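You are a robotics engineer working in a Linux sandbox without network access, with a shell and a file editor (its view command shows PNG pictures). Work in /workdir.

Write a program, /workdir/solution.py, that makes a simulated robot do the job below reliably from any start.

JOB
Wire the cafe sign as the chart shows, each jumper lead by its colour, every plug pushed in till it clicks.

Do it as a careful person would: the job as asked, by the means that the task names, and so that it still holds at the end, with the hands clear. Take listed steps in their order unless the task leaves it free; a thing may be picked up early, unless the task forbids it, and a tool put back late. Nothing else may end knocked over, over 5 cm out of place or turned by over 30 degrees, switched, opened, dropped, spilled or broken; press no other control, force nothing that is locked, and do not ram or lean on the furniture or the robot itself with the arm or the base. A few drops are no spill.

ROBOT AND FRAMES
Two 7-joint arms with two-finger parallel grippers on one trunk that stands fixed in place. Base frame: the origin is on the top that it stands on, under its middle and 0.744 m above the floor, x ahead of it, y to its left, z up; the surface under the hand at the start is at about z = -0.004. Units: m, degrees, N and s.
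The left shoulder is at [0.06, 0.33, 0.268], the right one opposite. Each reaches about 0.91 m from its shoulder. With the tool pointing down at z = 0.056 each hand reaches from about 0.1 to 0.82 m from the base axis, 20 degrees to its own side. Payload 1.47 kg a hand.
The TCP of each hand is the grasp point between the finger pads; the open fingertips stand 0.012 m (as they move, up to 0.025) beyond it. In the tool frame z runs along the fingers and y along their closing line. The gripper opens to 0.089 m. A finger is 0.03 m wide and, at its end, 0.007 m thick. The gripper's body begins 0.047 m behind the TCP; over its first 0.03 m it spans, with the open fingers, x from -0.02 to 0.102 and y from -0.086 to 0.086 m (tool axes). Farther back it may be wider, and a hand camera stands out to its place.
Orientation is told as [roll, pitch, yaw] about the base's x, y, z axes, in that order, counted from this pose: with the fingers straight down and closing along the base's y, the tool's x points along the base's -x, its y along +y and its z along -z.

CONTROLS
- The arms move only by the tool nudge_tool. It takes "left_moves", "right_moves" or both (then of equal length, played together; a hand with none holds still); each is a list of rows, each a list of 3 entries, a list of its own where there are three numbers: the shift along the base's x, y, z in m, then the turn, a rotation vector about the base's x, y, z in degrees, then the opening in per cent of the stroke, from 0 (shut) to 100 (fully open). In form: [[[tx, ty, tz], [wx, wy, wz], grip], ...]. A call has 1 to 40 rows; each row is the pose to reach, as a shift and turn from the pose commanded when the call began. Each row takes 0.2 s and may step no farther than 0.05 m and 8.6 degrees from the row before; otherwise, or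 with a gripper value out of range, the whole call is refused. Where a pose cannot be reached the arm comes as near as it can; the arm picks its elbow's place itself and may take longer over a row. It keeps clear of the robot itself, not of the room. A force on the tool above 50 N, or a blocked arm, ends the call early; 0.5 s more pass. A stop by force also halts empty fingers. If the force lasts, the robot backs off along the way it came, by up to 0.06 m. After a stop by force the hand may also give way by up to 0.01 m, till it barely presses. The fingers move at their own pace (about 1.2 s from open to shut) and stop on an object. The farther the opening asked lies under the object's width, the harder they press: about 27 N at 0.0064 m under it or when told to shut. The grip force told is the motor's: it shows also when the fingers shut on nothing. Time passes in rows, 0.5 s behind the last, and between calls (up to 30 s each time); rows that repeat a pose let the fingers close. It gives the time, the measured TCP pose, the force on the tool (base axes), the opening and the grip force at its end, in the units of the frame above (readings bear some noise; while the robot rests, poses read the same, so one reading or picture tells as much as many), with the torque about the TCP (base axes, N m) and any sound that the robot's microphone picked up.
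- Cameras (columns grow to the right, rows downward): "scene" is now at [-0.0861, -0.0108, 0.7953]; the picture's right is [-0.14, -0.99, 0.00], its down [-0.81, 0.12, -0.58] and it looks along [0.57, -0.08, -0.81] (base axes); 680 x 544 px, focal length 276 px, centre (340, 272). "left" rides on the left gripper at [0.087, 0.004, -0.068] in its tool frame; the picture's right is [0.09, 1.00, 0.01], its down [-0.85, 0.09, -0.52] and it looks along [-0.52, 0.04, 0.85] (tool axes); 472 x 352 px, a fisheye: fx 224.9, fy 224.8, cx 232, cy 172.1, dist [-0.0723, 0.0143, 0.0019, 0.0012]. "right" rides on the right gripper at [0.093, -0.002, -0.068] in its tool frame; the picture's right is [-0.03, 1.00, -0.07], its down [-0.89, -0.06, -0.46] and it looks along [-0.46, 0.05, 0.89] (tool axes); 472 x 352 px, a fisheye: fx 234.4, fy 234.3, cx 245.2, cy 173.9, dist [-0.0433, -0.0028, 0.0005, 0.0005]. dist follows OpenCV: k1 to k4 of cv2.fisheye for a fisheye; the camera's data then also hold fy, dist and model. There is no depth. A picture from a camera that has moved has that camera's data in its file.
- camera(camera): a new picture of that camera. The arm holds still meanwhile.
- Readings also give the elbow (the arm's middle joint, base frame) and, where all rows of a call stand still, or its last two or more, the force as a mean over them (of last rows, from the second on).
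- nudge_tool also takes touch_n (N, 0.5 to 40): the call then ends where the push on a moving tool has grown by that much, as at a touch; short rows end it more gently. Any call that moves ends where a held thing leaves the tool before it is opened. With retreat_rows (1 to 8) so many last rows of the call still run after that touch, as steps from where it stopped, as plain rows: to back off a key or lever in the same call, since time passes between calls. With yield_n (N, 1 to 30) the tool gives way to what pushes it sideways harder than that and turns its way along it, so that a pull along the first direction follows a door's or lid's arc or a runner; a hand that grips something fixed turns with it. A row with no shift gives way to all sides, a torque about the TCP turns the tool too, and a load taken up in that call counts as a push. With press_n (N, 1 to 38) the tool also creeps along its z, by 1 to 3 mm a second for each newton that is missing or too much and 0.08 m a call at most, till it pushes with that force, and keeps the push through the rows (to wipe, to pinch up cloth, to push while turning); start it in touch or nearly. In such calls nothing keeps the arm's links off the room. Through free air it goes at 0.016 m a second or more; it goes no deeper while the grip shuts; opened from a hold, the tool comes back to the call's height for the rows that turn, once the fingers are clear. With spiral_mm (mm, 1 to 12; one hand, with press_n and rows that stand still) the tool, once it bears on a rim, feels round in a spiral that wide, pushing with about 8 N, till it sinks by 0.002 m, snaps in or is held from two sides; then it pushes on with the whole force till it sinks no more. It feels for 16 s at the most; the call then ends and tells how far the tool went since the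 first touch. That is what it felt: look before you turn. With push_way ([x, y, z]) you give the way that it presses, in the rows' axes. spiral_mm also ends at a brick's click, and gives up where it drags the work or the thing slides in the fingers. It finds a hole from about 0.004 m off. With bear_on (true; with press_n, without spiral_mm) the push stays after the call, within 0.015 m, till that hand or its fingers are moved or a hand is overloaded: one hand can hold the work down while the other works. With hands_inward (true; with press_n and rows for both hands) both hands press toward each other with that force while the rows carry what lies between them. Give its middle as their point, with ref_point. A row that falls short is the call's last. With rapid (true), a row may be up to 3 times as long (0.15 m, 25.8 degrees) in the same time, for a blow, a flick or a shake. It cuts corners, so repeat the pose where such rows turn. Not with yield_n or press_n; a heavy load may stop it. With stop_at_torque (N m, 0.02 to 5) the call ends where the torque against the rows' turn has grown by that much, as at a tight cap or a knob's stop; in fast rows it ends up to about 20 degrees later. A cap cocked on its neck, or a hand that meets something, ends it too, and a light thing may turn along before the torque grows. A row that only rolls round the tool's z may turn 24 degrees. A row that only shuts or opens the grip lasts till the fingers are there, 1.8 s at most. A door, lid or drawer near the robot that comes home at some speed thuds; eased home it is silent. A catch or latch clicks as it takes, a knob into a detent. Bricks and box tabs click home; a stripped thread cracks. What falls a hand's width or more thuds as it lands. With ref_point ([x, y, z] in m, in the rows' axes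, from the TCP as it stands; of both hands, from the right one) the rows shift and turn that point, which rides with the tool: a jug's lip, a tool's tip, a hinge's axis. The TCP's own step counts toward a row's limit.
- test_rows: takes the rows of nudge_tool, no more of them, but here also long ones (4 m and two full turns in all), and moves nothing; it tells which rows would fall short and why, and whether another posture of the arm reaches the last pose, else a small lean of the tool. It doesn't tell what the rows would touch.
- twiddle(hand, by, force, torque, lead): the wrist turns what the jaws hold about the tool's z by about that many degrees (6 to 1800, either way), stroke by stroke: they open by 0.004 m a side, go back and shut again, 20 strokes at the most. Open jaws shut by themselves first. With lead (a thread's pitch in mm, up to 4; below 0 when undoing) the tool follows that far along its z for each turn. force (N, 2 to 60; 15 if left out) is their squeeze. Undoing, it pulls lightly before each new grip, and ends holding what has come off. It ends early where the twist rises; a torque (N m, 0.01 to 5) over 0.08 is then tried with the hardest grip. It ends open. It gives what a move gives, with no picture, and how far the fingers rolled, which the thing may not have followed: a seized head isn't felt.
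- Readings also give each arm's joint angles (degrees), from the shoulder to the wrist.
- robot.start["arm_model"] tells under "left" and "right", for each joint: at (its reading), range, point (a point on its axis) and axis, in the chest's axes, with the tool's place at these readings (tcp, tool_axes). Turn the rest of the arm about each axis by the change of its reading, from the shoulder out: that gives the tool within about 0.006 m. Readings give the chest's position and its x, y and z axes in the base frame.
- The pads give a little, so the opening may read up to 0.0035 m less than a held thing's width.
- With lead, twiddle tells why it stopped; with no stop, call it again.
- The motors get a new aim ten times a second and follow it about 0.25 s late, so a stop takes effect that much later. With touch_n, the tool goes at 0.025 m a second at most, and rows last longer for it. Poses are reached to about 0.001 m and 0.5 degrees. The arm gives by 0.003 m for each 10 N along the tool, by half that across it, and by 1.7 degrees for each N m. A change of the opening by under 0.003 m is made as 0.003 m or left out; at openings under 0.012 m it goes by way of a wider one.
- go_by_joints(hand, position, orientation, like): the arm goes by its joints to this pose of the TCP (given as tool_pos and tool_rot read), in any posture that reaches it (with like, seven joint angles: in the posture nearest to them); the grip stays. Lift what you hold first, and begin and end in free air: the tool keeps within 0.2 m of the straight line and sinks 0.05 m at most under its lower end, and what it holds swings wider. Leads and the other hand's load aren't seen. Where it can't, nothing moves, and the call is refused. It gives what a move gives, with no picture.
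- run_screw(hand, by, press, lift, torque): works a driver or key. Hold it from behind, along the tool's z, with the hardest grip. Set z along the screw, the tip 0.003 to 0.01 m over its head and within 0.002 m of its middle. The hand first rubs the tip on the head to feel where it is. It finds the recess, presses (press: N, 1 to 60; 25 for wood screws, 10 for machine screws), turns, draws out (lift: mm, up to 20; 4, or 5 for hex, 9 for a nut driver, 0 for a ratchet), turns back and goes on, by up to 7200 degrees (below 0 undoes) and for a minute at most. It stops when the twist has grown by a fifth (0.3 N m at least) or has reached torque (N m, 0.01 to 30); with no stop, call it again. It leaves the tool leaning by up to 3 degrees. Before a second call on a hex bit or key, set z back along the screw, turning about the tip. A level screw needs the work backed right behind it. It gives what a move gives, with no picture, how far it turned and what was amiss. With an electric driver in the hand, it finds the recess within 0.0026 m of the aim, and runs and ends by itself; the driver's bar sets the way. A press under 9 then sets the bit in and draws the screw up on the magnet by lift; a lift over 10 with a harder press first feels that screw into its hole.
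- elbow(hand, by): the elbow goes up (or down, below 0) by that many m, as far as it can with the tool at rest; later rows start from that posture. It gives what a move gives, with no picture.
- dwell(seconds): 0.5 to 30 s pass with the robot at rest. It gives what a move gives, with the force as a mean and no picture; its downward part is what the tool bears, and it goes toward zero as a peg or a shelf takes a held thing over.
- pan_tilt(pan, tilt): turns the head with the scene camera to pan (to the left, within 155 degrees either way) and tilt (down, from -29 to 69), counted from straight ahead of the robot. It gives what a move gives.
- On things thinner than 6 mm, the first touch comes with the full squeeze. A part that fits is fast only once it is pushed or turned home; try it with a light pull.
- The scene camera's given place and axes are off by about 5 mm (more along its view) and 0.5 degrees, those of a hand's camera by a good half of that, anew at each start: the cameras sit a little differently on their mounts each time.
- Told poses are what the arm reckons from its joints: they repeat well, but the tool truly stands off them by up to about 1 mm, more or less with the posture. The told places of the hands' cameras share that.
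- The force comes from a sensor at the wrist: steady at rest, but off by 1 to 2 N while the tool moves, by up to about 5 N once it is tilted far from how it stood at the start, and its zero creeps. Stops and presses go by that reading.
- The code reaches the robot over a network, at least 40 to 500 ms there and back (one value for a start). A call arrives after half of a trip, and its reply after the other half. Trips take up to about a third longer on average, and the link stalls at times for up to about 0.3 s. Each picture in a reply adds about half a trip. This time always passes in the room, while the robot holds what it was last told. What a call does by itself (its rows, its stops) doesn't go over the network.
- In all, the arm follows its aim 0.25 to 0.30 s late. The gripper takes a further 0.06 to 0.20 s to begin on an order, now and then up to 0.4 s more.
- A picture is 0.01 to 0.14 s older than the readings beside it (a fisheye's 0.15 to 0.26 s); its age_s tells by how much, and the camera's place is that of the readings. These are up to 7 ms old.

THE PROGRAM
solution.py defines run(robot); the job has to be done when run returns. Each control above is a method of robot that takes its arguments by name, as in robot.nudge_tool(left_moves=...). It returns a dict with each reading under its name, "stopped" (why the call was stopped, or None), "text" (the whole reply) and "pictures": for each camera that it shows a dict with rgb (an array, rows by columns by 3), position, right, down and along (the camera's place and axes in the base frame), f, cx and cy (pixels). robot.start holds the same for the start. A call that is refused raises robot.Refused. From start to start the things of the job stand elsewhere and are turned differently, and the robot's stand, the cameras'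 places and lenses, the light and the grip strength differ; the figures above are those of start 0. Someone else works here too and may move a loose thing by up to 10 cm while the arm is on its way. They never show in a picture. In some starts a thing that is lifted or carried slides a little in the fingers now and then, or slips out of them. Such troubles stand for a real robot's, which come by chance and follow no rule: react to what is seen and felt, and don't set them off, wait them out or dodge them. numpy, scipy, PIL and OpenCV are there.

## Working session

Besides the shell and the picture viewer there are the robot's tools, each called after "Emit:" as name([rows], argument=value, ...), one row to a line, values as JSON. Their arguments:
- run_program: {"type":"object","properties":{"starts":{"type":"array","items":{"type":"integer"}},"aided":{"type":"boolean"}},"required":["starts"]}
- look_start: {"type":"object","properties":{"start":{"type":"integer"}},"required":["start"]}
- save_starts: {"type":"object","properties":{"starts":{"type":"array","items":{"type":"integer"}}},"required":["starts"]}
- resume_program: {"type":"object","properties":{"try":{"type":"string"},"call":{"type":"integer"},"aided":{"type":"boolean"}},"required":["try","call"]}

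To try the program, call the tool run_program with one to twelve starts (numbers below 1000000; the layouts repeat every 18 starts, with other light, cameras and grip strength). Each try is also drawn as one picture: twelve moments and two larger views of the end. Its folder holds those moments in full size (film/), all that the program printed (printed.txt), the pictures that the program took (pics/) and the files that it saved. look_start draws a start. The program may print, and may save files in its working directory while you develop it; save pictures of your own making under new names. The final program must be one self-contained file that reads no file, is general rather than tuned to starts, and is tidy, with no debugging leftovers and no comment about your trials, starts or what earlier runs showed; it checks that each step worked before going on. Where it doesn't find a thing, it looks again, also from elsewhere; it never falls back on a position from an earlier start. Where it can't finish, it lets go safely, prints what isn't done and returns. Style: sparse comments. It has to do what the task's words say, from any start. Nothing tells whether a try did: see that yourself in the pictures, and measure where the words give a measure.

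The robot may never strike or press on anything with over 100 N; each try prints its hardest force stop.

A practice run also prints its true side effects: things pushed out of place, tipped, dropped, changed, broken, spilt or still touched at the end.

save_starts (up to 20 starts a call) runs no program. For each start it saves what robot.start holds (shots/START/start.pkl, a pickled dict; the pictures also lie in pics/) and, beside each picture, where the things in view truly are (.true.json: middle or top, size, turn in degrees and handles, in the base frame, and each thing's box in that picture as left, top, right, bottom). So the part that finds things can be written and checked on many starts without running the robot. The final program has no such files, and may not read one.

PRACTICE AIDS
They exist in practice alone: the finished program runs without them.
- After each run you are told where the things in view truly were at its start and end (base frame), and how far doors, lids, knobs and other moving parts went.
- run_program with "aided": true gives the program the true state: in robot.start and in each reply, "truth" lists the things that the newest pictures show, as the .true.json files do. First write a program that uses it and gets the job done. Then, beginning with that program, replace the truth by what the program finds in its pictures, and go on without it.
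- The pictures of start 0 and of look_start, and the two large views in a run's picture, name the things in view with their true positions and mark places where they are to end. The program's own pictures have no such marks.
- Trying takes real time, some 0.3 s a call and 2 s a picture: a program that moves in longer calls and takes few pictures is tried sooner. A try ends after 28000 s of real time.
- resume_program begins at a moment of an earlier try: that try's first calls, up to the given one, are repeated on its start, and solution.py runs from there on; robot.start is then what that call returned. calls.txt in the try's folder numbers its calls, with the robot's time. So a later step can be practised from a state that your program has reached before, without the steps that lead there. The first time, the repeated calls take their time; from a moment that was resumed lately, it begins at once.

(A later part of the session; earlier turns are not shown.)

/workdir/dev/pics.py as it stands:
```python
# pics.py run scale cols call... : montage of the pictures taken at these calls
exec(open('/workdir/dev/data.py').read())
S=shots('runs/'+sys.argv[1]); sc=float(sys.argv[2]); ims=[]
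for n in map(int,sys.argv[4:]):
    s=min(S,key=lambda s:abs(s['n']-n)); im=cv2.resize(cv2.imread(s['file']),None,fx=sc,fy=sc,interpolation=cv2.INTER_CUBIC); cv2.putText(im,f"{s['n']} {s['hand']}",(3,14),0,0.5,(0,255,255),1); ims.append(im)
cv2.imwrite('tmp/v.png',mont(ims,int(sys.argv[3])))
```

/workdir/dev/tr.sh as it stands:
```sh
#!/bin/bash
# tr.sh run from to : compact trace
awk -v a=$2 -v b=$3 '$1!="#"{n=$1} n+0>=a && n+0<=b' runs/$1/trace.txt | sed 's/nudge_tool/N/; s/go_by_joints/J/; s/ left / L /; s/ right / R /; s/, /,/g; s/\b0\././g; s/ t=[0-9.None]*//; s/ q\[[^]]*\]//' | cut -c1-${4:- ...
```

```bash
cd /workdir; grep -l 'leant\|hardest press' runs/029*/trace.txt runs/034*/trace.txt; awk '/^[0-9]/{n=$1} /^#/{print n, $0}' runs/034_start36022/trace.txt | grep -v -e lying -e ' hang ' -e approach -e touch -e dodge | sed 's/0\././g; s/, /,/g' | cut -c1-150 | head -120
```

```text
1 # overlook .8405 .7595
10 # overlook .8467 .7622
34 # sign left [.4739,-.0172,.0416] -.1727 1.0225 [.0006,.0023,-.0005,-.0031,-.0029,.0002] .0004 [10,9,9,10,10]
68 # sign right [.4746,-.0178,.0404] -.1719 1.0225 [.0005,.0017,-.0013,.0001,.0025,.0022] .0003 [10,10,9,10,9]
78 # [('red','SUPPLY','FLASHER IN'),('yellow','FLASHER 1','LETTER C'),('green','FLASHER 2','LETTER A'),('blue','FLASHER 3','LETTER F'),('white','FLASH
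78 # colour red
82 # pick red right [.5028,-.3808,.0029] -25.6787 [1.38] [.01,.06]
92 # plan ('FLASHER IN','SUPPLY') [9.0,-75.0] .6531 [.4499,.1383] .0691 .44 .03
131 # follow .7971000075340271 .0004
132 # held red left [.5351,-.0706,.1254] [-.0079,-.0363,-.9993] [.5346,-.0708,.1259] [-.0055,.0025,-1.0] .5176
136 # follow .5964999794960022 .0009
137 # held red right [.5025,-.1863,.1248] [.0093,-.0115,-.9999] [.503,-.1859,.1248] [.0029,-.0002,-1.0] .561
155 # push s stage 3 force [.2,.0,18.2]
156 # peck SUPPLY True [.0,.0,-.6] [.2,-.2,2.0] [-1.2,-.5,-8.4]
161 # follow .795199990272522 .0007
161 # held red left [.5361,-.0698,.1255] [-.001,.0026,-1.0] [.5367,-.0698,.1258] [-.0011,.0021,-1.0] .553
173 # push s stage 0 force [1.0,-1.6,1.4]
174 # peck FLASHER IN True [.0,.0,-.6] [.4,.2,2.4] [-.5,.2,-7.9]
176 # colour yellow
183 # pick yellow left [.5861,.3669,.0028] -1.2338 [1.2,.48] [.03,.01]
194 # plan ('FLASHER 1','LETTER C') [75.0,-18.0] 1.7256 [.2432,.7978] .0611 .44 .03
242 # follow .7803000211715698 .0009
243 # held yellow left [.5472,-.0325,.1235] [.0126,-.0124,-.9998] [.548,-.0259,.1254] [.0008,.003,-1.0] .3898
247 # follow .7477999925613403 .0011
248 # held yellow right [.4044,-.1426,.1245] [-.0386,.003,-.9993] [.4017,-.1432,.1258] [-.0004,-.0028,-1.0] .4777
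263 # push s stage 1 force [1.0,1.0,16.1]
264 # peck LETTER C True [.0,.0,-.6] [-.1,-.0,.9] [-.2,.6,-9.3]
269 # follow .798799991607666 .0013
269 # held yellow left [.5479,-.0257,.1262] [.0123,.0008,-.9999] [.5478,-.0258,.1249] [.0024,.0029,-1.0] .4187
295 # push s stage 4 force [-.4,-.3,28.2]
296 # peck FLASHER 1 True [.0,.0,-.6] [.0,.1,1.6] [1.0,.1,-8.8]
298 # colour green
309 # pick green right [.5008,-.4265,.0028] -22.4682 [.18] [.0,.0]
319 # plan ('FLASHER 2','LETTER A') [6.0,15.0] 3.356 [.9442,.7827] .0321 .44 .03
358 # follow .7235999703407288 .0007
359 # held green left [.5613,.0123,.1252] [.0016,.0235,-.9997] [.5604,.0111,.1248] [.0005,.0037,-1.0] .5028
363 # follow .7694000005722046 .0013
364 # held green right [.4188,-.045,.1248] [.0049,-.011,-.9999] [.419,-.0457,.1252] [-.0009,.0037,-1.0] .5543
378 # push s stage 0 force [.2,.6,14.7]
379 # peck LETTER A True [.0,.0,-.6] [-.2,.4,2.4] [-.7,.2,-7.9]
384 # follow .7383000254631042 .0011
384 # held green left [.5597,.0111,.1255] [.0046,.0053,-1.0] [.5596,.0112,.1259] [.0052,.0052,-1.0] .6928
395 # push N stage 0 force [-1.1,.9,14.3]
396 # peck FLASHER 2 False [.0,.0,-.6] [-.0,.7,2.5] [3.1,2.9,-.4]
405 # push N stage 0 force [-2.2,1.4,14.3]
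406 # peck FLASHER 2 False [.0,.0,-.3] [.1,.2,3.2] [.1,-1.3,2.5]
415 # push N stage 0 force [-1.7,.8,15.7]
416 # peck FLASHER 2 False [.2,.9,-.3] [-.9,-.2,3.1] [1.2,-1.3,1.6]
433 # push N stage 2 force [-3.0,1.8,25.2]
434 # peck FLASHER 2 False [2.6,2.7,1.8] [.4,3.7,4.4] [1.4,4.4,-.0]
438 # follow .7124000191688538 .0247
441 # follow .7250999808311462 .0004
441 # held green left [.5667,.0319,.1257] [.0098,-.0039,-.9999] [.5675,.0313,.125] [.0054,-.0013,-1.0] .4687
449 # push N stage 0 force [-1.1,.8,16.7]
450 # peck FLASHER 2 False [.0,.0,-.6] [.1,.2,2.3] [.4,.3,.3]
457 # push N stage 0 force [-1.7,.6,15.3]
458 # peck FLASHER 2 False [-1.2,-2.1,.3] [-1.5,-2.1,2.8] [-1.4,-2.1,.5]
466 # push N stage 0 force [-1.1,.1,15.5]
467 # peck FLASHER 2 False [1.7,2.9,.3] [1.4,2.8,2.5] [1.7,2.7,.2]
476 # push N stage 0 force [-2.1,1.3,16.4]
477 # peck FLASHER 2 False [-1.3,2.5,.3] [-1.6,2.2,2.7] [-1.1,2.2,.2]
484 # push N stage 0 force [-2.1,1.6,15.5]
485 # peck FLASHER 2 False [2.1,-2.3,.3] [1.5,-2.4,2.6] [1.8,-2.4,.4]
497 # push N stage 0 force [-1.3,.2,15.7]
498 # peck FLASHER 2 False [3.4,.5,.3] [3.8,.7,3.5] [3.9,.8,.1]
506 # push N stage 0 force [-2.4,1.3,15.7]
507 # peck FLASHER 2 False [-2.6,-5.1,.3] [-2.9,-5.0,2.9] [-2.7,-4.8,-.2]
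516 # push N stage 0 force [-.3,.5,15.1]
517 # peck FLASHER 2 False [-.3,-5.4,.3] [-.5,-5.1,3.2] [-.6,-5.1,.2]
521 # follow .7221999764442444 .0004
521 # held green left [.5667,.032,.1256] [-.0003,-.0003,-1.0] [.5666,.032,.1252] [-.0016,.0009,-1.0] .4524
531 # push N stage 0 force [-2.8,1.5,14.5]
532 # peck FLASHER 2 False [.0,.0,-.6] [-.1,-.6,1.8] [.4,-.4,.4]
540 # push N stage 0 force [-1.0,.6,15.4]
541 # peck FLASHER 2 False [.9,2.2,.3] [.6,2.0,2.4] [.5,2.0,.4]
550 # push N stage 0 force [.1,-.2,16.4]
551 # peck FLASHER 2 False [-1.8,-2.4,.3] [-2.3,-2.7,3.8] [-2.0,-2.5,.5]
561 # push N stage 0 force [-1.6,.4,15.3]
562 # peck FLASHER 2 False [-2.2,.9,.3] [-2.8,.8,2.9] [-2.6,.6,.3]
570 # push N stage 0 force [-1.0,-.2,15.2]
571 # peck FLASHER 2 False [3.4,1.1,.3] [3.0,1.4,3.0] [3.8,1.0,.5]
579 # push N stage 0 force [-1.4,.3,15.3]
580 # peck FLASHER 2 False [2.6,4.4,.3] [2.3,4.6,3.1] [2.8,4.4,.4]
587 # push N stage 0 force [-3.0,1.8,14.3]
588 # peck FLASHER 2 False [1.1,-3.4,.3] [.5,-3.2,3.3] [.7,-3.5,.3]
617 # push s stage 6 force [4.5,-3.4,26.1]
618 # peck FLASHER 2 True [-2.0,-5.8,.3] [-2.6,-5.3,2.9] [-3.5,-3.5,-1.5]
620 # colour blue
626 # pick blue left [.359,.3371,.0028] 132.3232 [1.25,.88] [.05,.01]
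636 # plan ('FLASHER 3','LETTER F') [6.0,135.0] 2.9605 [.6139,.7782] .0322 .44 .03
685 # follow .6348999738693237 .0006
686 # held blue left [.5747,.0696,.1249] [.0328,.0766,-.9965] [.575,.0702,.1249] [-.0031,.0029,-1.0] .503
690 # follow .7317000031471252 .001
691 # held blue right [.446,.0682,.1253] [.0057,-.0099,-.9999] [.4452,.0679,.1256] [.0028,.0011,-1.0] .5377
699 # push N stage 0 force [-2.3,-2.2,14.8]
700 # peck LETTER F False [.0,.0,-.6] [.0,-.2,2.1] [-.1,.1,-.6]
707 # push N stage 0 force [-1.8,-1.7,16.7]
708 # peck LETTER F False [1.7,-1.7,-.6] [1.7,-2.3,3.0] [1.7,-1.9,.7]
714 # push N stage 0 force [-3.0,-3.0,15.4]
715 # peck LETTER F False [-1.3,1.3,.6] [-1.2,1.2,3.4] [-.9,1.4,.5]
727 # push s stage 1 force [2.0,1.5,13.2]
728 # peck LETTER F True [-1.1,-1.1,.6] [-1.2,-1.7,3.5] [-.7,-.5,-7.4]
733 # follow .6696000099182129 .001
733 # held blue left [.5748,.0708,.126] [-.0049,.0026,-1.0] [.5749,.0707,.1258] [.002,-.0002,-1.0] .7424
746 # push s stage 1 force [.8,-1.4,14.3]
747 # peck FLASHER 3 True [.0,.0,-.6] [.4,-.1,2.2] [-.7,.7,-8.1]
749 # colour white
758 # pick white right [.4818,-.3509,.003] -6.4203 [1.28,.13] [.0,.0]
768 # plan ('FLASHER 4','LETTER E') [6.0,15.0] 4.2577 [.8264,1.5341] .0367 .44 .03
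823 # follow .5515999794006348 .0002
827 # held white left [.5821,.1091,.1252] [.0078,-.017,-.9998] [.5821,.109,.125] [.0051,-.0022,-1.0] .4414
831 # follow .6409000158309937 .0009
835 # held white right [.4607,.1503,.123] [-.0069,.0099,-.9999] [.4588,.1508,.1253] [.001,.0026,-1.0] .3654
845 # push N stage 0 force [-1.0,-1.5,15.9]
846 # peck LETTER E False [.0,.0,-.6] [.1,.4,2.0] [.4,.7,-.0]
859 # push s stage 0 force [.9,.7,16.2]
860 # peck LETTER E True [1.9,-1.5,.0] [1.8,-1.8,3.0] [.6,-1.5,-7.4]
865 # follow .6255999803543091 .0007
865 # held white left [.5817,.1082,.1256] [.0332,-.0209,-.9992] [.5816,.1083,.1255] [.0014,-.0033,-1.0] .4399
877 # push s stage 0 force [.3,-1.0,16.8]
```

```bash
cd /workdir && dev/tr.sh 034_start36022 379 436 130 | grep -v '^#' | awk '{print}' | cut -c1-110; python3 dev/pics.py 034_start36022 1.0 3 363 383 384 437 438 441
```

```text
379 N R  [.4292,-.0525,.0752] [.4,-37.9,-30.0] F[-.1,.8,.2] op .013 g27.0
380 N R  [.4292,-.0525,.0752] [.5,-37.9,-30.1] F[-.9,.3,.2] op .0266 g0.0
381 N R  [.3859,-.0283,.2225] [.9,-37.6,-30.4] F[-.9,.3,-.1] op .0266 g0.0
382 N L  [.5625,.0171,.1483] [.8,-38.7,-120.4] F[.6,-.2,.0] op .013 g27.1
383 camera R 
384 camera L 
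385 N L  [.5536,-.0002,.1029] [.6,-39.4,-120.3] F[.6,-.2,.0] op .013 g26.8
386 N L  [.5523,-.0001,.0862] [.6,-39.4,-120.8] F[.4,-.1,-.1] op .013 g27.2
387 N L  [.5525,.0005,.087] [.8,-38.7,-120.4] F[.6,-.1,.0] op .013 g26.7
388 N L  [.5521,-.0003,.0861] [.5,-39.4,-120.3] F[.6,.0,-.3] op .013 g26.9
389 N L  [.5522,.0012,.0871] [1.1,-39.2,-120.6] F[.8,.1,-.3] op .013 g26.6
390 N L  [.5551,.0034,.0842] [1.3,-38.9,-120.5] F[1.6,3.5,5.4] op .013 g26.8
391 N L  [.5552,.0034,.0842] [1.2,-39.0,-120.5] F[-.5,3.5,7.6] op .013 g26.9
392 N L  [.555,.0035,.0842] [1.6,-39.0,-120.7] F[2.2,1.6,6.5] op .013 g27.0
393 N L  [.5551,.0035,.0842] [1.4,-39.1,-120.7] F[-.3,2.6,8.5] op .013 g27.2
394 N L  [.555,.0036,.0842] [1.7,-39.1,-120.9] F[.5,1.6,11.2] op .013 g26.8
395 N L  [.555,.0035,.0842] [1.6,-39.1,-120.9] F[-.3,1.0,14.0] op .013 g27.0
396 N L  [.5554,.0035,.0842] [.8,-39.0,-120.4] F[.7,-.1,.6] op .013 g26.6
397 N L {'touch_n': 8} [.5551,.0028,.0877] [.8,-39.0,-120.4] F[.6,-.1,-.1] op .013 g26.4
398 N L  [.5533,.0019,.0876] [1.1,-38.8,-120.2] F[3.1,1.5,.3] op .013 g26.9
399 N L  [.5528,.001,.0879] [.9,-39.1,-120.4] F[5.6,3.8,.4] op .013 g27.6
400 N L  [.5527,.0006,.088] [.8,-38.9,-120.6] F[6.2,5.2,1.6] op .013 g26.6
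401 N L  [.5522,.0005,.0879] [1.0,-38.9,-120.5] F[7.9,6.1,2.7] op .013 g27.1
402 N L  [.5528,-.0009,.0872] [1.3,-39.5,-120.8] F[3.9,8.6,13.5] op .013 g26.6
403 N L  [.5524,-.0005,.0873] [1.3,-39.4,-120.7] F[5.9,7.0,11.8] op .013 g26.4
404 N L  [.5521,-.0003,.0872] [1.6,-39.5,-120.9] F[6.8,7.1,13.9] op .013 g27.0
405 N L  [.5521,-.0004,.0871] [1.8,-39.6,-121.1] F[5.7,7.5,17.0] op .013 g26.6
406 N L  [.552,-.0002,.0877] [.8,-39.0,-120.2] F[7.0,7.3,4.6] op .013 g26.6
407 N L {'touch_n': 8} [.5513,-.0,.0884] [.4,-38.9,-120.0] F[7.2,6.2,.5] op .013 g26.8
408 N L  [.5512,.0001,.0882] [.8,-39.2,-120.6] F[6.4,6.0,1.4] op .013 g26.8
409 N L  [.5511,.0002,.0882] [.9,-39.3,-120.7] F[6.2,5.3,2.7] op .013 g27.1
410 N L  [.5514,.0003,.088] [.7,-39.2,-120.8] F[4.5,4.5,4.9] op .013 g27.0
411 N L  [.5515,.0004,.0877] [.9,-39.5,-120.4] F[4.3,3.8,5.9] op .013 g27.0
412 N L  [.553,-.0,.0868] [1.6,-39.9,-121.0] F[2.6,4.9,14.6] op .013 g27.3
413 N L  [.5533,-.0001,.0866] [1.8,-40.0,-121.2] F[2.7,5.0,17.6] op .013 g26.3
414 N L  [.5533,.0001,.0863] [2.0,-40.1,-121.3] F[2.7,4.5,18.6] op .013 g26.3
415 N L  [.5533,.0001,.0861] [2.2,-40.2,-121.4] F[2.6,4.6,21.6] op .013 g27.5
416 N L  [.5531,.0004,.0866] [1.0,-39.6,-120.5] F[2.9,5.0,8.0] op .013 g26.6
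417 N L {'touch_n': 8} [.5526,.001,.0872] [.6,-39.3,-120.2] F[4.4,3.3,2.0] op .013 g27.4
418 N L  [.5518,.0016,.0878] [.6,-38.8,-120.5] F[3.3,1.0,1.0] op .013 g26.5
419 N L  [.552,.003,.0876] [.4,-39.3,-120.6] F[1.4,.7,.2] op .013 g27.1
420 N L  [.5529,.0026,.0895] [1.0,-39.1,-120.5] F[.7,.1,-.3] op .013 g26.4
421 N L  [.553,.004,.089] [.4,-39.3,-120.6] F[.5,.2,-.1] op .013 g27.3
422 N L  [.5533,.0043,.084] [.3,-39.3,-120.5] F[-.5,1.2,3.0] op .013 g27.1
423 N L  [.5532,.0043,.084] [.5,-39.3,-120.6] F[.2,.9,5.3] op .013 g27.3
424 N L  [.5533,.0043,.084] [.5,-39.3,-120.7] F[-1.6,2.0,8.7] op .013 g27.0
425 N L  [.5533,.0044,.084] [.6,-39.5,-120.8] F[-2.6,1.3,12.0] op .013 g26.8
426 N L  [.5532,.0044,.084] [.8,-39.4,-120.9] F[-.9,.8,11.2] op .013 g26.7
427 N L  [.553,.0045,.084] [1.1,-39.4,-121.0] F[.5,.6,12.1] op .013 g27.2
428 N L  [.553,.0045,.084] [1.1,-39.4,-121.1] F[-1.1,1.6,15.8] op .013 g26.7
429 N L  [.5529,.0046,.084] [1.4,-39.5,-121.3] F[-.3,.3,18.2] op .013 g27.3
430 N L  [.5529,.0046,.0839] [1.4,-39.5,-121.3] F[-1.5,1.5,21.8] op .013 g26.6
431 N L  [.552,.0027,.0842] [1.7,-35.7,-120.9] F[1.1,.3,18.2] op .013 g26.8
432 N L  [.5521,.0027,.0842] [1.7,-35.7,-120.9] F[-.6,1.5,21.9] op .013 g27.0
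433 N L  [.5549,.0078,.084] [1.9,-43.4,-121.7] F[-2.5,2.0,25.1] op .013 g26.6
434 N L  [.5554,.0073,.0841] [.7,-43.2,-120.8] F[-.1,.0,2.3] op .013 g27.0
435 N L {'touch_n': 8} [.5554,.0079,.0876] [.7,-43.1,-120.8] F[.6,.3,-.5] op .013 g26.9
436 N L  [.5625,.0168,.1488] [.5,-39.4,-120.1] F[.3,.0,-.6] op .013 g27.1
```

View /workdir/tmp/v.png

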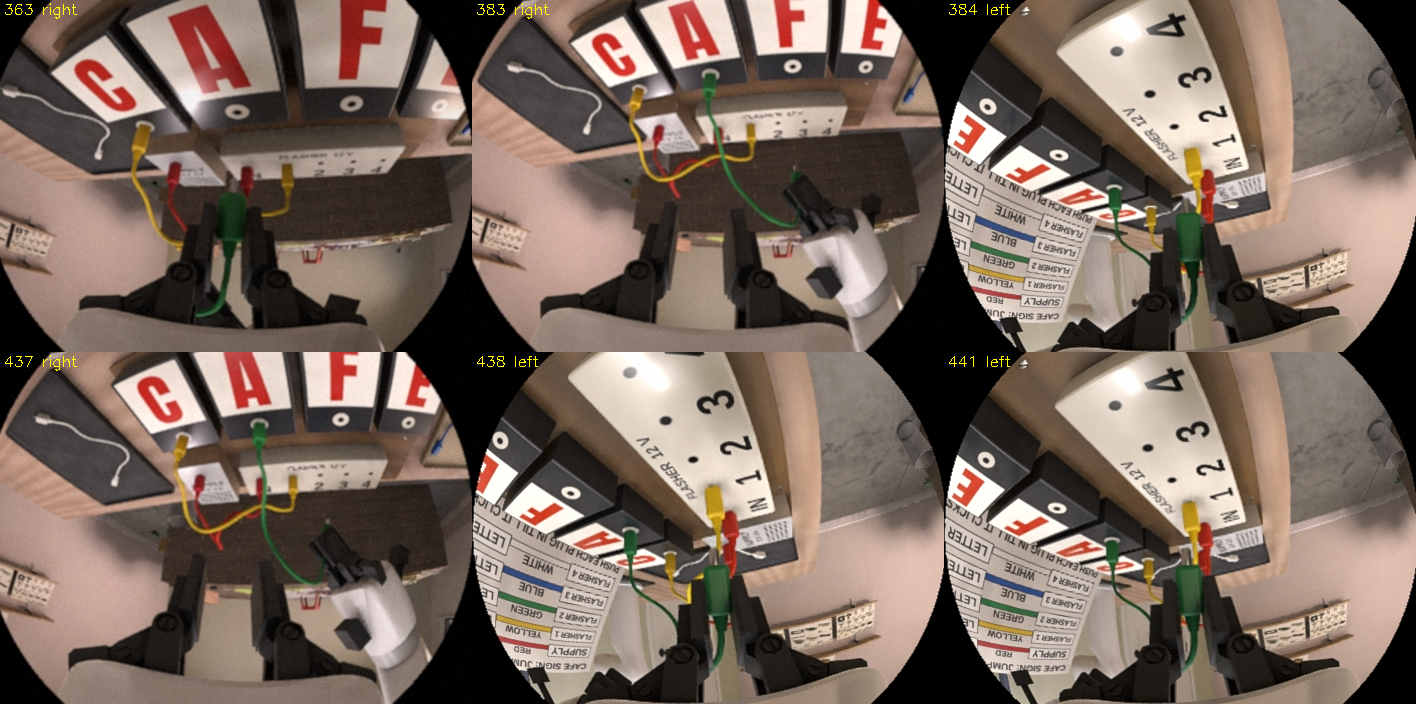

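```bash
cd /workdir && cat build.sh && wc -l src/*.py && cat src/a_geom.py src/b_sign.py
```

```text
#!/bin/bash
# usage: build.sh [extra dev files...]
cd /workdir; cat src/*.py "$@" > solution.py; python3 -m py_compile solution.py && wc -l solution.py
  137 src/a_geom.py
  183 src/b_sign.py
   98 src/c_chart.py
  216 src/d_plug.py
  166 src/e_arm.py
  224 src/f_rig.py
  104 src/g_hold.py
  633 src/h_job.py
 1761 total
"""Wires the cafe sign with its jumper leads, as the chart shows."""
import functools
import itertools

import cv2
import numpy as np
from PIL import Image, ImageDraw, ImageFont
from scipy import ndimage
from scipy.optimize import least_squares, linear_sum_assignment
from scipy.sparse.csgraph import dijkstra
from scipy.spatial.transform import Rotation

HANDS = ("left", "right")
SIDE = {"left": 1.0, "right": -1.0}
OTHER = {"left": "right", "right": "left"}
UP = np.array([0.0, 0.0, 1.0])
TOOL_DOWN = np.diag([-1.0, 1.0, -1.0])
STROKE = 0.0888
COLOURS = {"red": (0.85, 0.16, 0.13), "yellow": (0.95, 0.8, 0.1), "green": (0.15, 0.62, 0.27),
           "blue": (0.14, 0.32, 0.85), "white": (1.0, 1.0, 1.0)}


class Trouble(Exception):
    """A step that didn't work."""


# ---------------------------------------------------------------- geometry

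def unit(v):
    v = np.asarray(v, float)
    return v / (np.linalg.norm(v, axis=-1, keepdims=True) + 1e-12)


def norm(v):
    return np.linalg.norm(v, axis=-1)


def dot(a, b):
    return (a * b).sum(-1)


def heading(angle):
    return np.array([np.cos(angle), np.sin(angle), 0.0])


def bearing(v):
    return float(np.arctan2(v[1], v[0]))


def wrap(angle):
    return (angle + np.pi) % (2 * np.pi) - np.pi


def turn(vector):
    return Rotation.from_rotvec(vector).as_matrix()


def turn_vector(matrix):
    return Rotation.from_matrix(matrix).as_rotvec()


def tool_axes(azimuth, tilt):
    """The tool with its camera side to the azimuth and its fingers tilted that way."""
    way = heading(azimuth)
    x = way * np.cos(tilt) + UP * np.sin(tilt)
    z = way * np.sin(tilt) - UP * np.cos(tilt)
    return np.column_stack([x, np.cross(z, x), z])


def box_distance(points, box):
    centre, axes, half = box
    out = np.abs((points - centre) @ axes) - half
    return norm(np.maximum(out, 0)) + np.minimum(out.max(-1), 0)


class View:
    """A picture with its camera's place."""

    def __init__(self, picture):
        self.rgb = np.asarray(picture["rgb"], np.float32)
        self.eye = np.array(picture["position"], float)
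        axes = np.column_stack([picture[k] for k in ("right", "down", "along")])
        self.axes = Rotation.from_matrix(axes).as_matrix()
        self.told = (self.eye, self.axes)
        self.focal = np.array([picture["f"], picture.get("fy", picture["f"])], float)
        self.centre = np.array([picture["cx"], picture["cy"]], float)
        self.dist = picture.get("dist")

    def remount(self, error):
        eye, axes = self.told
        self.eye = eye + axes @ error[:3]
        self.axes = axes @ turn(error[3:])
        return self

    def _stretch(self, angle):
        k, a = self.dist, angle * angle
        return 1 + a * (k[0] + a * (k[1] + a * (k[2] + a * k[3])))

    def pixel(self, points):
        c = (np.asarray(points, float) - self.eye) @ self.axes
        if self.dist is None:
            scale = 1 / np.maximum(c[..., 2], 1e-3)
        else:
            off = np.hypot(c[..., 0], c[..., 1]) + 1e-12
            angle = np.minimum(np.arctan2(off, c[..., 2]), 1.5)
            scale = angle * self._stretch(angle) / off
        return self.centre + self.focal * c[..., :2] * scale[..., None]

    def ray(self, pixels):
        xy = (np.asarray(pixels, float) - self.centre) / self.focal
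        off = norm(xy)[..., None] + 1e-12
        angle = np.arctan(off)
        if self.dist is not None:
            for _ in range(12):
                angle = np.minimum(off / self._stretch(angle), 1.5)
        return np.concatenate([np.sin(angle) * xy / off, np.cos(angle)], -1) @ self.axes.T

    def sees(self, points, margin=2):
        uv = self.pixel(points)
        size = np.array(self.rgb.shape[1::-1])
        ahead = unit(np.asarray(points) - self.eye) @ self.axes[:, 2] > 0.54
        return ahead & np.all((uv >= margin) & (uv < size - 1 - margin), -1)

    def sample(self, points, image=None):
        """The image's values at a 2-D array of points."""
        uv = self.pixel(points).astype(np.float32)
        image = self.rgb if image is None else image
        return cv2.remap(image, uv[..., 0], uv[..., 1], cv2.INTER_LINEAR)


def lattice(origin, down, across, rows, columns):
    return origin + rows[:, None, None] * down + columns[None, :, None] * across


def blur(image, sigma):
    return cv2.GaussianBlur(image, (0, 0), sigma)


# ---------------------------------------------------------------- the sign

LETTER_ROW = {"C": -0.1296, "A": -0.0432, "F": 0.0432, "E": 0.1296}
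FLASHER_ROW = {"IN": -0.0600, "1": -0.0149, "2": 0.0236, "3": 0.0620, "4": 0.1005}
SOCKETS = {"SUPPLY": (0.0470, -0.1396, 0),
           **{"FLASHER " + name: (0.0709, v, 0) for name, v in FLASHER_ROW.items()},
           **{"LETTER " + name: (-0.0300, v, 0) for name, v in LETTER_ROW.items()}}
SIGN_HEIGHT, PRINT_LEVEL = 0.0475, -0.0006
# Lowest and highest corner in the sign's frame.
BLOCKS = {"base": ((-0.139, -0.182, -SIGN_HEIGHT), (0.139, 0.182, -0.030)),
          "letters": ((-0.129, -0.167, -SIGN_HEIGHT), (-0.012, 0.167, 0)),
          "flasher": ((0.042, -0.084, -SIGN_HEIGHT), (0.113, 0.121, 0)),
          "supply": ((0.022, -0.171, -SIGN_HEIGHT), (0.127, -0.104, 0))}


class Sign:
    """The sign's board: the middle of its top, its turn and its size."""

    def __init__(self, origin, yaw, scale=1.0):
        self.origin, self.yaw, self.scale = np.array(origin, float), yaw, scale
        self.axes = turn(yaw * UP)

    def place(self, local):
        return self.origin + self.scale * np.asarray(local, float) @ self.axes.T

    def local(self, point):
        return (point - self.origin) @ self.axes / self.scale

    def moved(self, shift, angle):
        return Sign(self.place(shift), self.yaw + angle, self.scale)

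    def socket(self, name):
        return self.place(SOCKETS[name])

    def boxes(self):
        return [(self.place(np.add(low, high) / 2), self.axes, self.scale * np.subtract(high, low) / 2)
                for low, high in BLOCKS.values()]


def within(name, u, v, margin=0.0):
    low, high = BLOCKS[name]
    return (u > low[0] + margin) & (u < high[0] - margin) & (v > low[1] + margin) & (v < high[1] - margin)


def sign_shade(u, v):
    """How light the sign's top is at these places of its frame."""
    shade = np.full(u.shape, 0.2, np.float32)
    shade[within("flasher", u, v)] = 0.8
    shade[within("supply", u, v)] = 0.7
    for middle in LETTER_ROW.values():
        shade[(abs(u + 0.087) < 0.040) & (abs(v - middle) < 0.0355)] = 1.0
        shade[(abs(u + 0.087) < 0.031) & (abs(v - middle) < 0.014)] = 0.45
        shade[np.hypot(u + 0.030, v - middle) < 0.009] = 0.9
    return shade


def find_sign(view, table=-0.005):
    """The sign's rough place in one picture, and how well it matches."""
    step = 0.003
    best = (-1.0, None)
    pattern = sign_shade(*np.meshgrid(np.arange(-45, 42) * step, np.arange(-58, 59) * step, indexing="ij"))
    pattern = blur(pattern, 0.8)
    rows, columns = np.arange(-105, 106) * step, np.arange(-150, 151) * step
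    for yaw in np.radians(np.arange(-36, 36.1, 1.5)):
        grid = lattice(np.array([0.48, 0, table + SIGN_HEIGHT]), heading(yaw), heading(yaw + np.pi / 2), rows, columns)
        match = cv2.matchTemplate(view.sample(grid).min(-1), pattern, cv2.TM_CCOEFF_NORMED)
        _, score, _, (j, i) = cv2.minMaxLoc(match)
        if score > best[0]:
            best = (score, Sign(grid[i + 45, j + 58], yaw))
    return best[1], best[0]


def dark_dots(view, sign):
    """The places of hole-sized dark dots in the plane of the sign's top."""
    step = 0.0006
    grid = lattice(sign.origin, *sign.axes.T[:2], np.arange(-0.15, 0.19, step), np.arange(-0.26, 0.26, step))
    disc = blur(np.float32(np.hypot(*np.mgrid[-11:12, -11:12]) * step > 0.003), 1.6)
    match = cv2.matchTemplate(np.pad(view.sample(grid).mean(-1), 11, "edge"), disc, cv2.TM_CCOEFF_NORMED)
    i, j = np.nonzero(((match == ndimage.maximum_filter(match, 9)) & (match > 0.6) & view.sees(grid, 6))[1:-1, 1:-1])
    i, j = i + 1, j + 1
    dots = grid[i, j]
    for (di, dj), axis in zip(((1, 0), (0, 1)), sign.axes.T):
        before, after = match[i - di, j - dj], match[i + di, j + dj]
        dots += np.outer(step * (after - before) / (4 * match[i, j] - 2 * before - 2 * after + 1e-9), axis)
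    return dots


def spot_holes(view, sign):
    """The pixels of the sockets' holes that a picture shows, by name."""
    dots = dark_dots(view, sign)
    if len(dots) < 5:
        return {}
    rays = sign.place(list(SOCKETS.values())) - view.eye
    due = view.eye + rays * (dots[0, 2] - view.eye[2]) / rays[:, 2:]
    seen, due = dots @ (1, 1j, 0), due @ (1, 1j, 0)
    best = (0, None, None)
    for a, b in itertools.combinations(due, 2):
        stretch = (seen[None, :] - seen[:, None]) / (b - a)
        for i, j in zip(*np.nonzero(abs(stretch - 1) < 0.13)):
            miss = abs((seen[i] + stretch[i, j] * (due - a))[:, None] - seen)
            score = np.maximum(1 - (miss.min(1) / 0.003) ** 2, 0).sum()
            if score > best[0]:
                best = (score, miss.argmin(1), miss.min(1))
    if best[0] < 4.5:
        return {}
    return {name: view.pixel(dots[k]) for name, k, miss in zip(SOCKETS, *best[1:]) if miss < 0.0025}


def fit_sign(sign, sightings):
    """The sign's place and the error of a camera's mount, from that camera's views and their holes."""
    def moved(x):
        return Sign(sign.origin + x[:3], sign.yaw + x[3], sign.scale + x[4])

    def misses(x):
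        rows = [x / np.array([0.02] * 3 + [0.05] * 2 + [0.003] * 3 + [0.006] * 3 + [0.0002] * 3 * len(sightings))]
        for (view, holes), sag in zip(sightings, x[11:].reshape(-1, 3)):
            places = moved(x).place([SOCKETS[name] for name in holes]) + sag
            rows.append((view.remount(x[5:11]).pixel(places) - list(holes.values())).ravel() / 0.15)
        return np.concatenate(rows)

    fit = least_squares(misses, np.zeros(11 + 3 * len(sightings)), x_scale=0.003)
    fit = least_squares(misses, fit.x, x_scale=0.003, loss="soft_l1", f_scale=2)
    return moved(fit.x), fit.x[5:11], np.abs(fit.x[11:]).max()


def colour_cast(views, sign):
    """The tinge that the white round the letters has in these views."""
    grid = lattice(sign.origin, *sign.axes.T[:2], np.arange(-0.12, -0.05, 0.002), np.arange(-0.16, 0.16, 0.002))
    colours = np.vstack([view.sample(grid)[view.sees(grid, 6)] for view in views])
    white = np.median(colours[colours.min(1) > np.percentile(colours.min(1), 60)], 0)
    return white / white.mean()


class Face:
    """The print on the sign's top, by which the sign is known again when plugs hide its holes."""

    def __init__(self, views, sign):
        pictures, seen = zip(*(self.flatten(view, sign, 0) for view in views))
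        u, v = np.mgrid[-150:150, -192:192] / 1000 + 0.0005
        self.tops = np.float32(sum(within(name, u, v, 0.002) for name in ("letters", "flasher", "supply")))
        levels = np.array([picture[self.tops * part > 0].mean(0) for picture, part in zip(pictures, seen)])
        pictures = np.ma.array(pictures - (levels - levels.mean(0))[:, None, None])
        pictures[np.array(seen) == 0] = np.ma.masked
        self.picture = np.float32(np.ma.median(pictures, 0).filled(levels.mean()))

    @staticmethod
    def flatten(view, sign, reach):
        """A logarithmic picture of the plane of the sign's top with a pixel for each millimetre, and what of it is in view."""
        u, v = np.mgrid[-150 - reach:150 + reach, -192 - reach:192 + reach] / 1000 + 0.0005
        grid = sign.place(np.dstack([u, v, np.full_like(u, PRINT_LEVEL)]))
        return np.log(view.sample(grid) + 25), np.float32(view.sees(grid, 6))

    def bare(self, sign):
        """The sign without leads, seen from a metre above."""
        return View({"rgb": np.exp(self.picture) - 25, "position": sign.place(UP), "right": sign.axes[:, 1],
                     "down": sign.axes[:, 0], "along": -UP, "f": 1000, "cx": 191.5, "cy": 149.5})

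    def locate(self, sightings, step, reach, angles):
        """How far the sign has shifted and turned, in its own frame, from where it is due in each view; and the match."""
        def shrunk(image):
            return cv2.resize(image, None, fx=1 / step, fy=1 / step, interpolation=cv2.INTER_AREA)

        def relief(picture, part):
            shade, part = shrunk(picture.min(-1)), shrunk(part)
            return np.clip(blur(shade, 0.9) - blur(shade, 3), -0.15, 0.15) * part, part

        def overlap(image, pattern):
            return cv2.matchTemplate(image, pattern, cv2.TM_CCORR)

        pictures = [relief(*self.flatten(view, sign, reach)) for view, sign in sightings]
        total, squares, seen = np.sum([(picture, picture ** 2, part) for picture, part in pictures], 0)
        own, matches = relief(self.picture, self.tops), []
        for angle in angles:
            size = own[0].shape[::-1]
            matrix = cv2.getRotationMatrix2D(((size[0] - 1) / 2, (size[1] - 1) / 2), angle, 1)
            pattern, tops = (cv2.warpAffine(layer, matrix, size) for layer in own)
            matches.append(overlap(total, pattern) / np.sqrt((overlap(squares, tops) + 5) * (overlap(seen, pattern ** 2) + 5)))
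        matches = np.array(matches)
        peaks = ndimage.label(matches > 0.9 * matches.max(), np.ones((3, 3, 3)))[0]
        k, i, j = ndimage.center_of_mass((matches - 0.9 * matches.max()) * (peaks == peaks.flat[matches.argmax()]))
        shift = np.array([step * i - reach, step * j - reach, 0]) / 1000
        return shift, np.radians(np.interp(k, range(len(angles)), angles)), matches.max()
```

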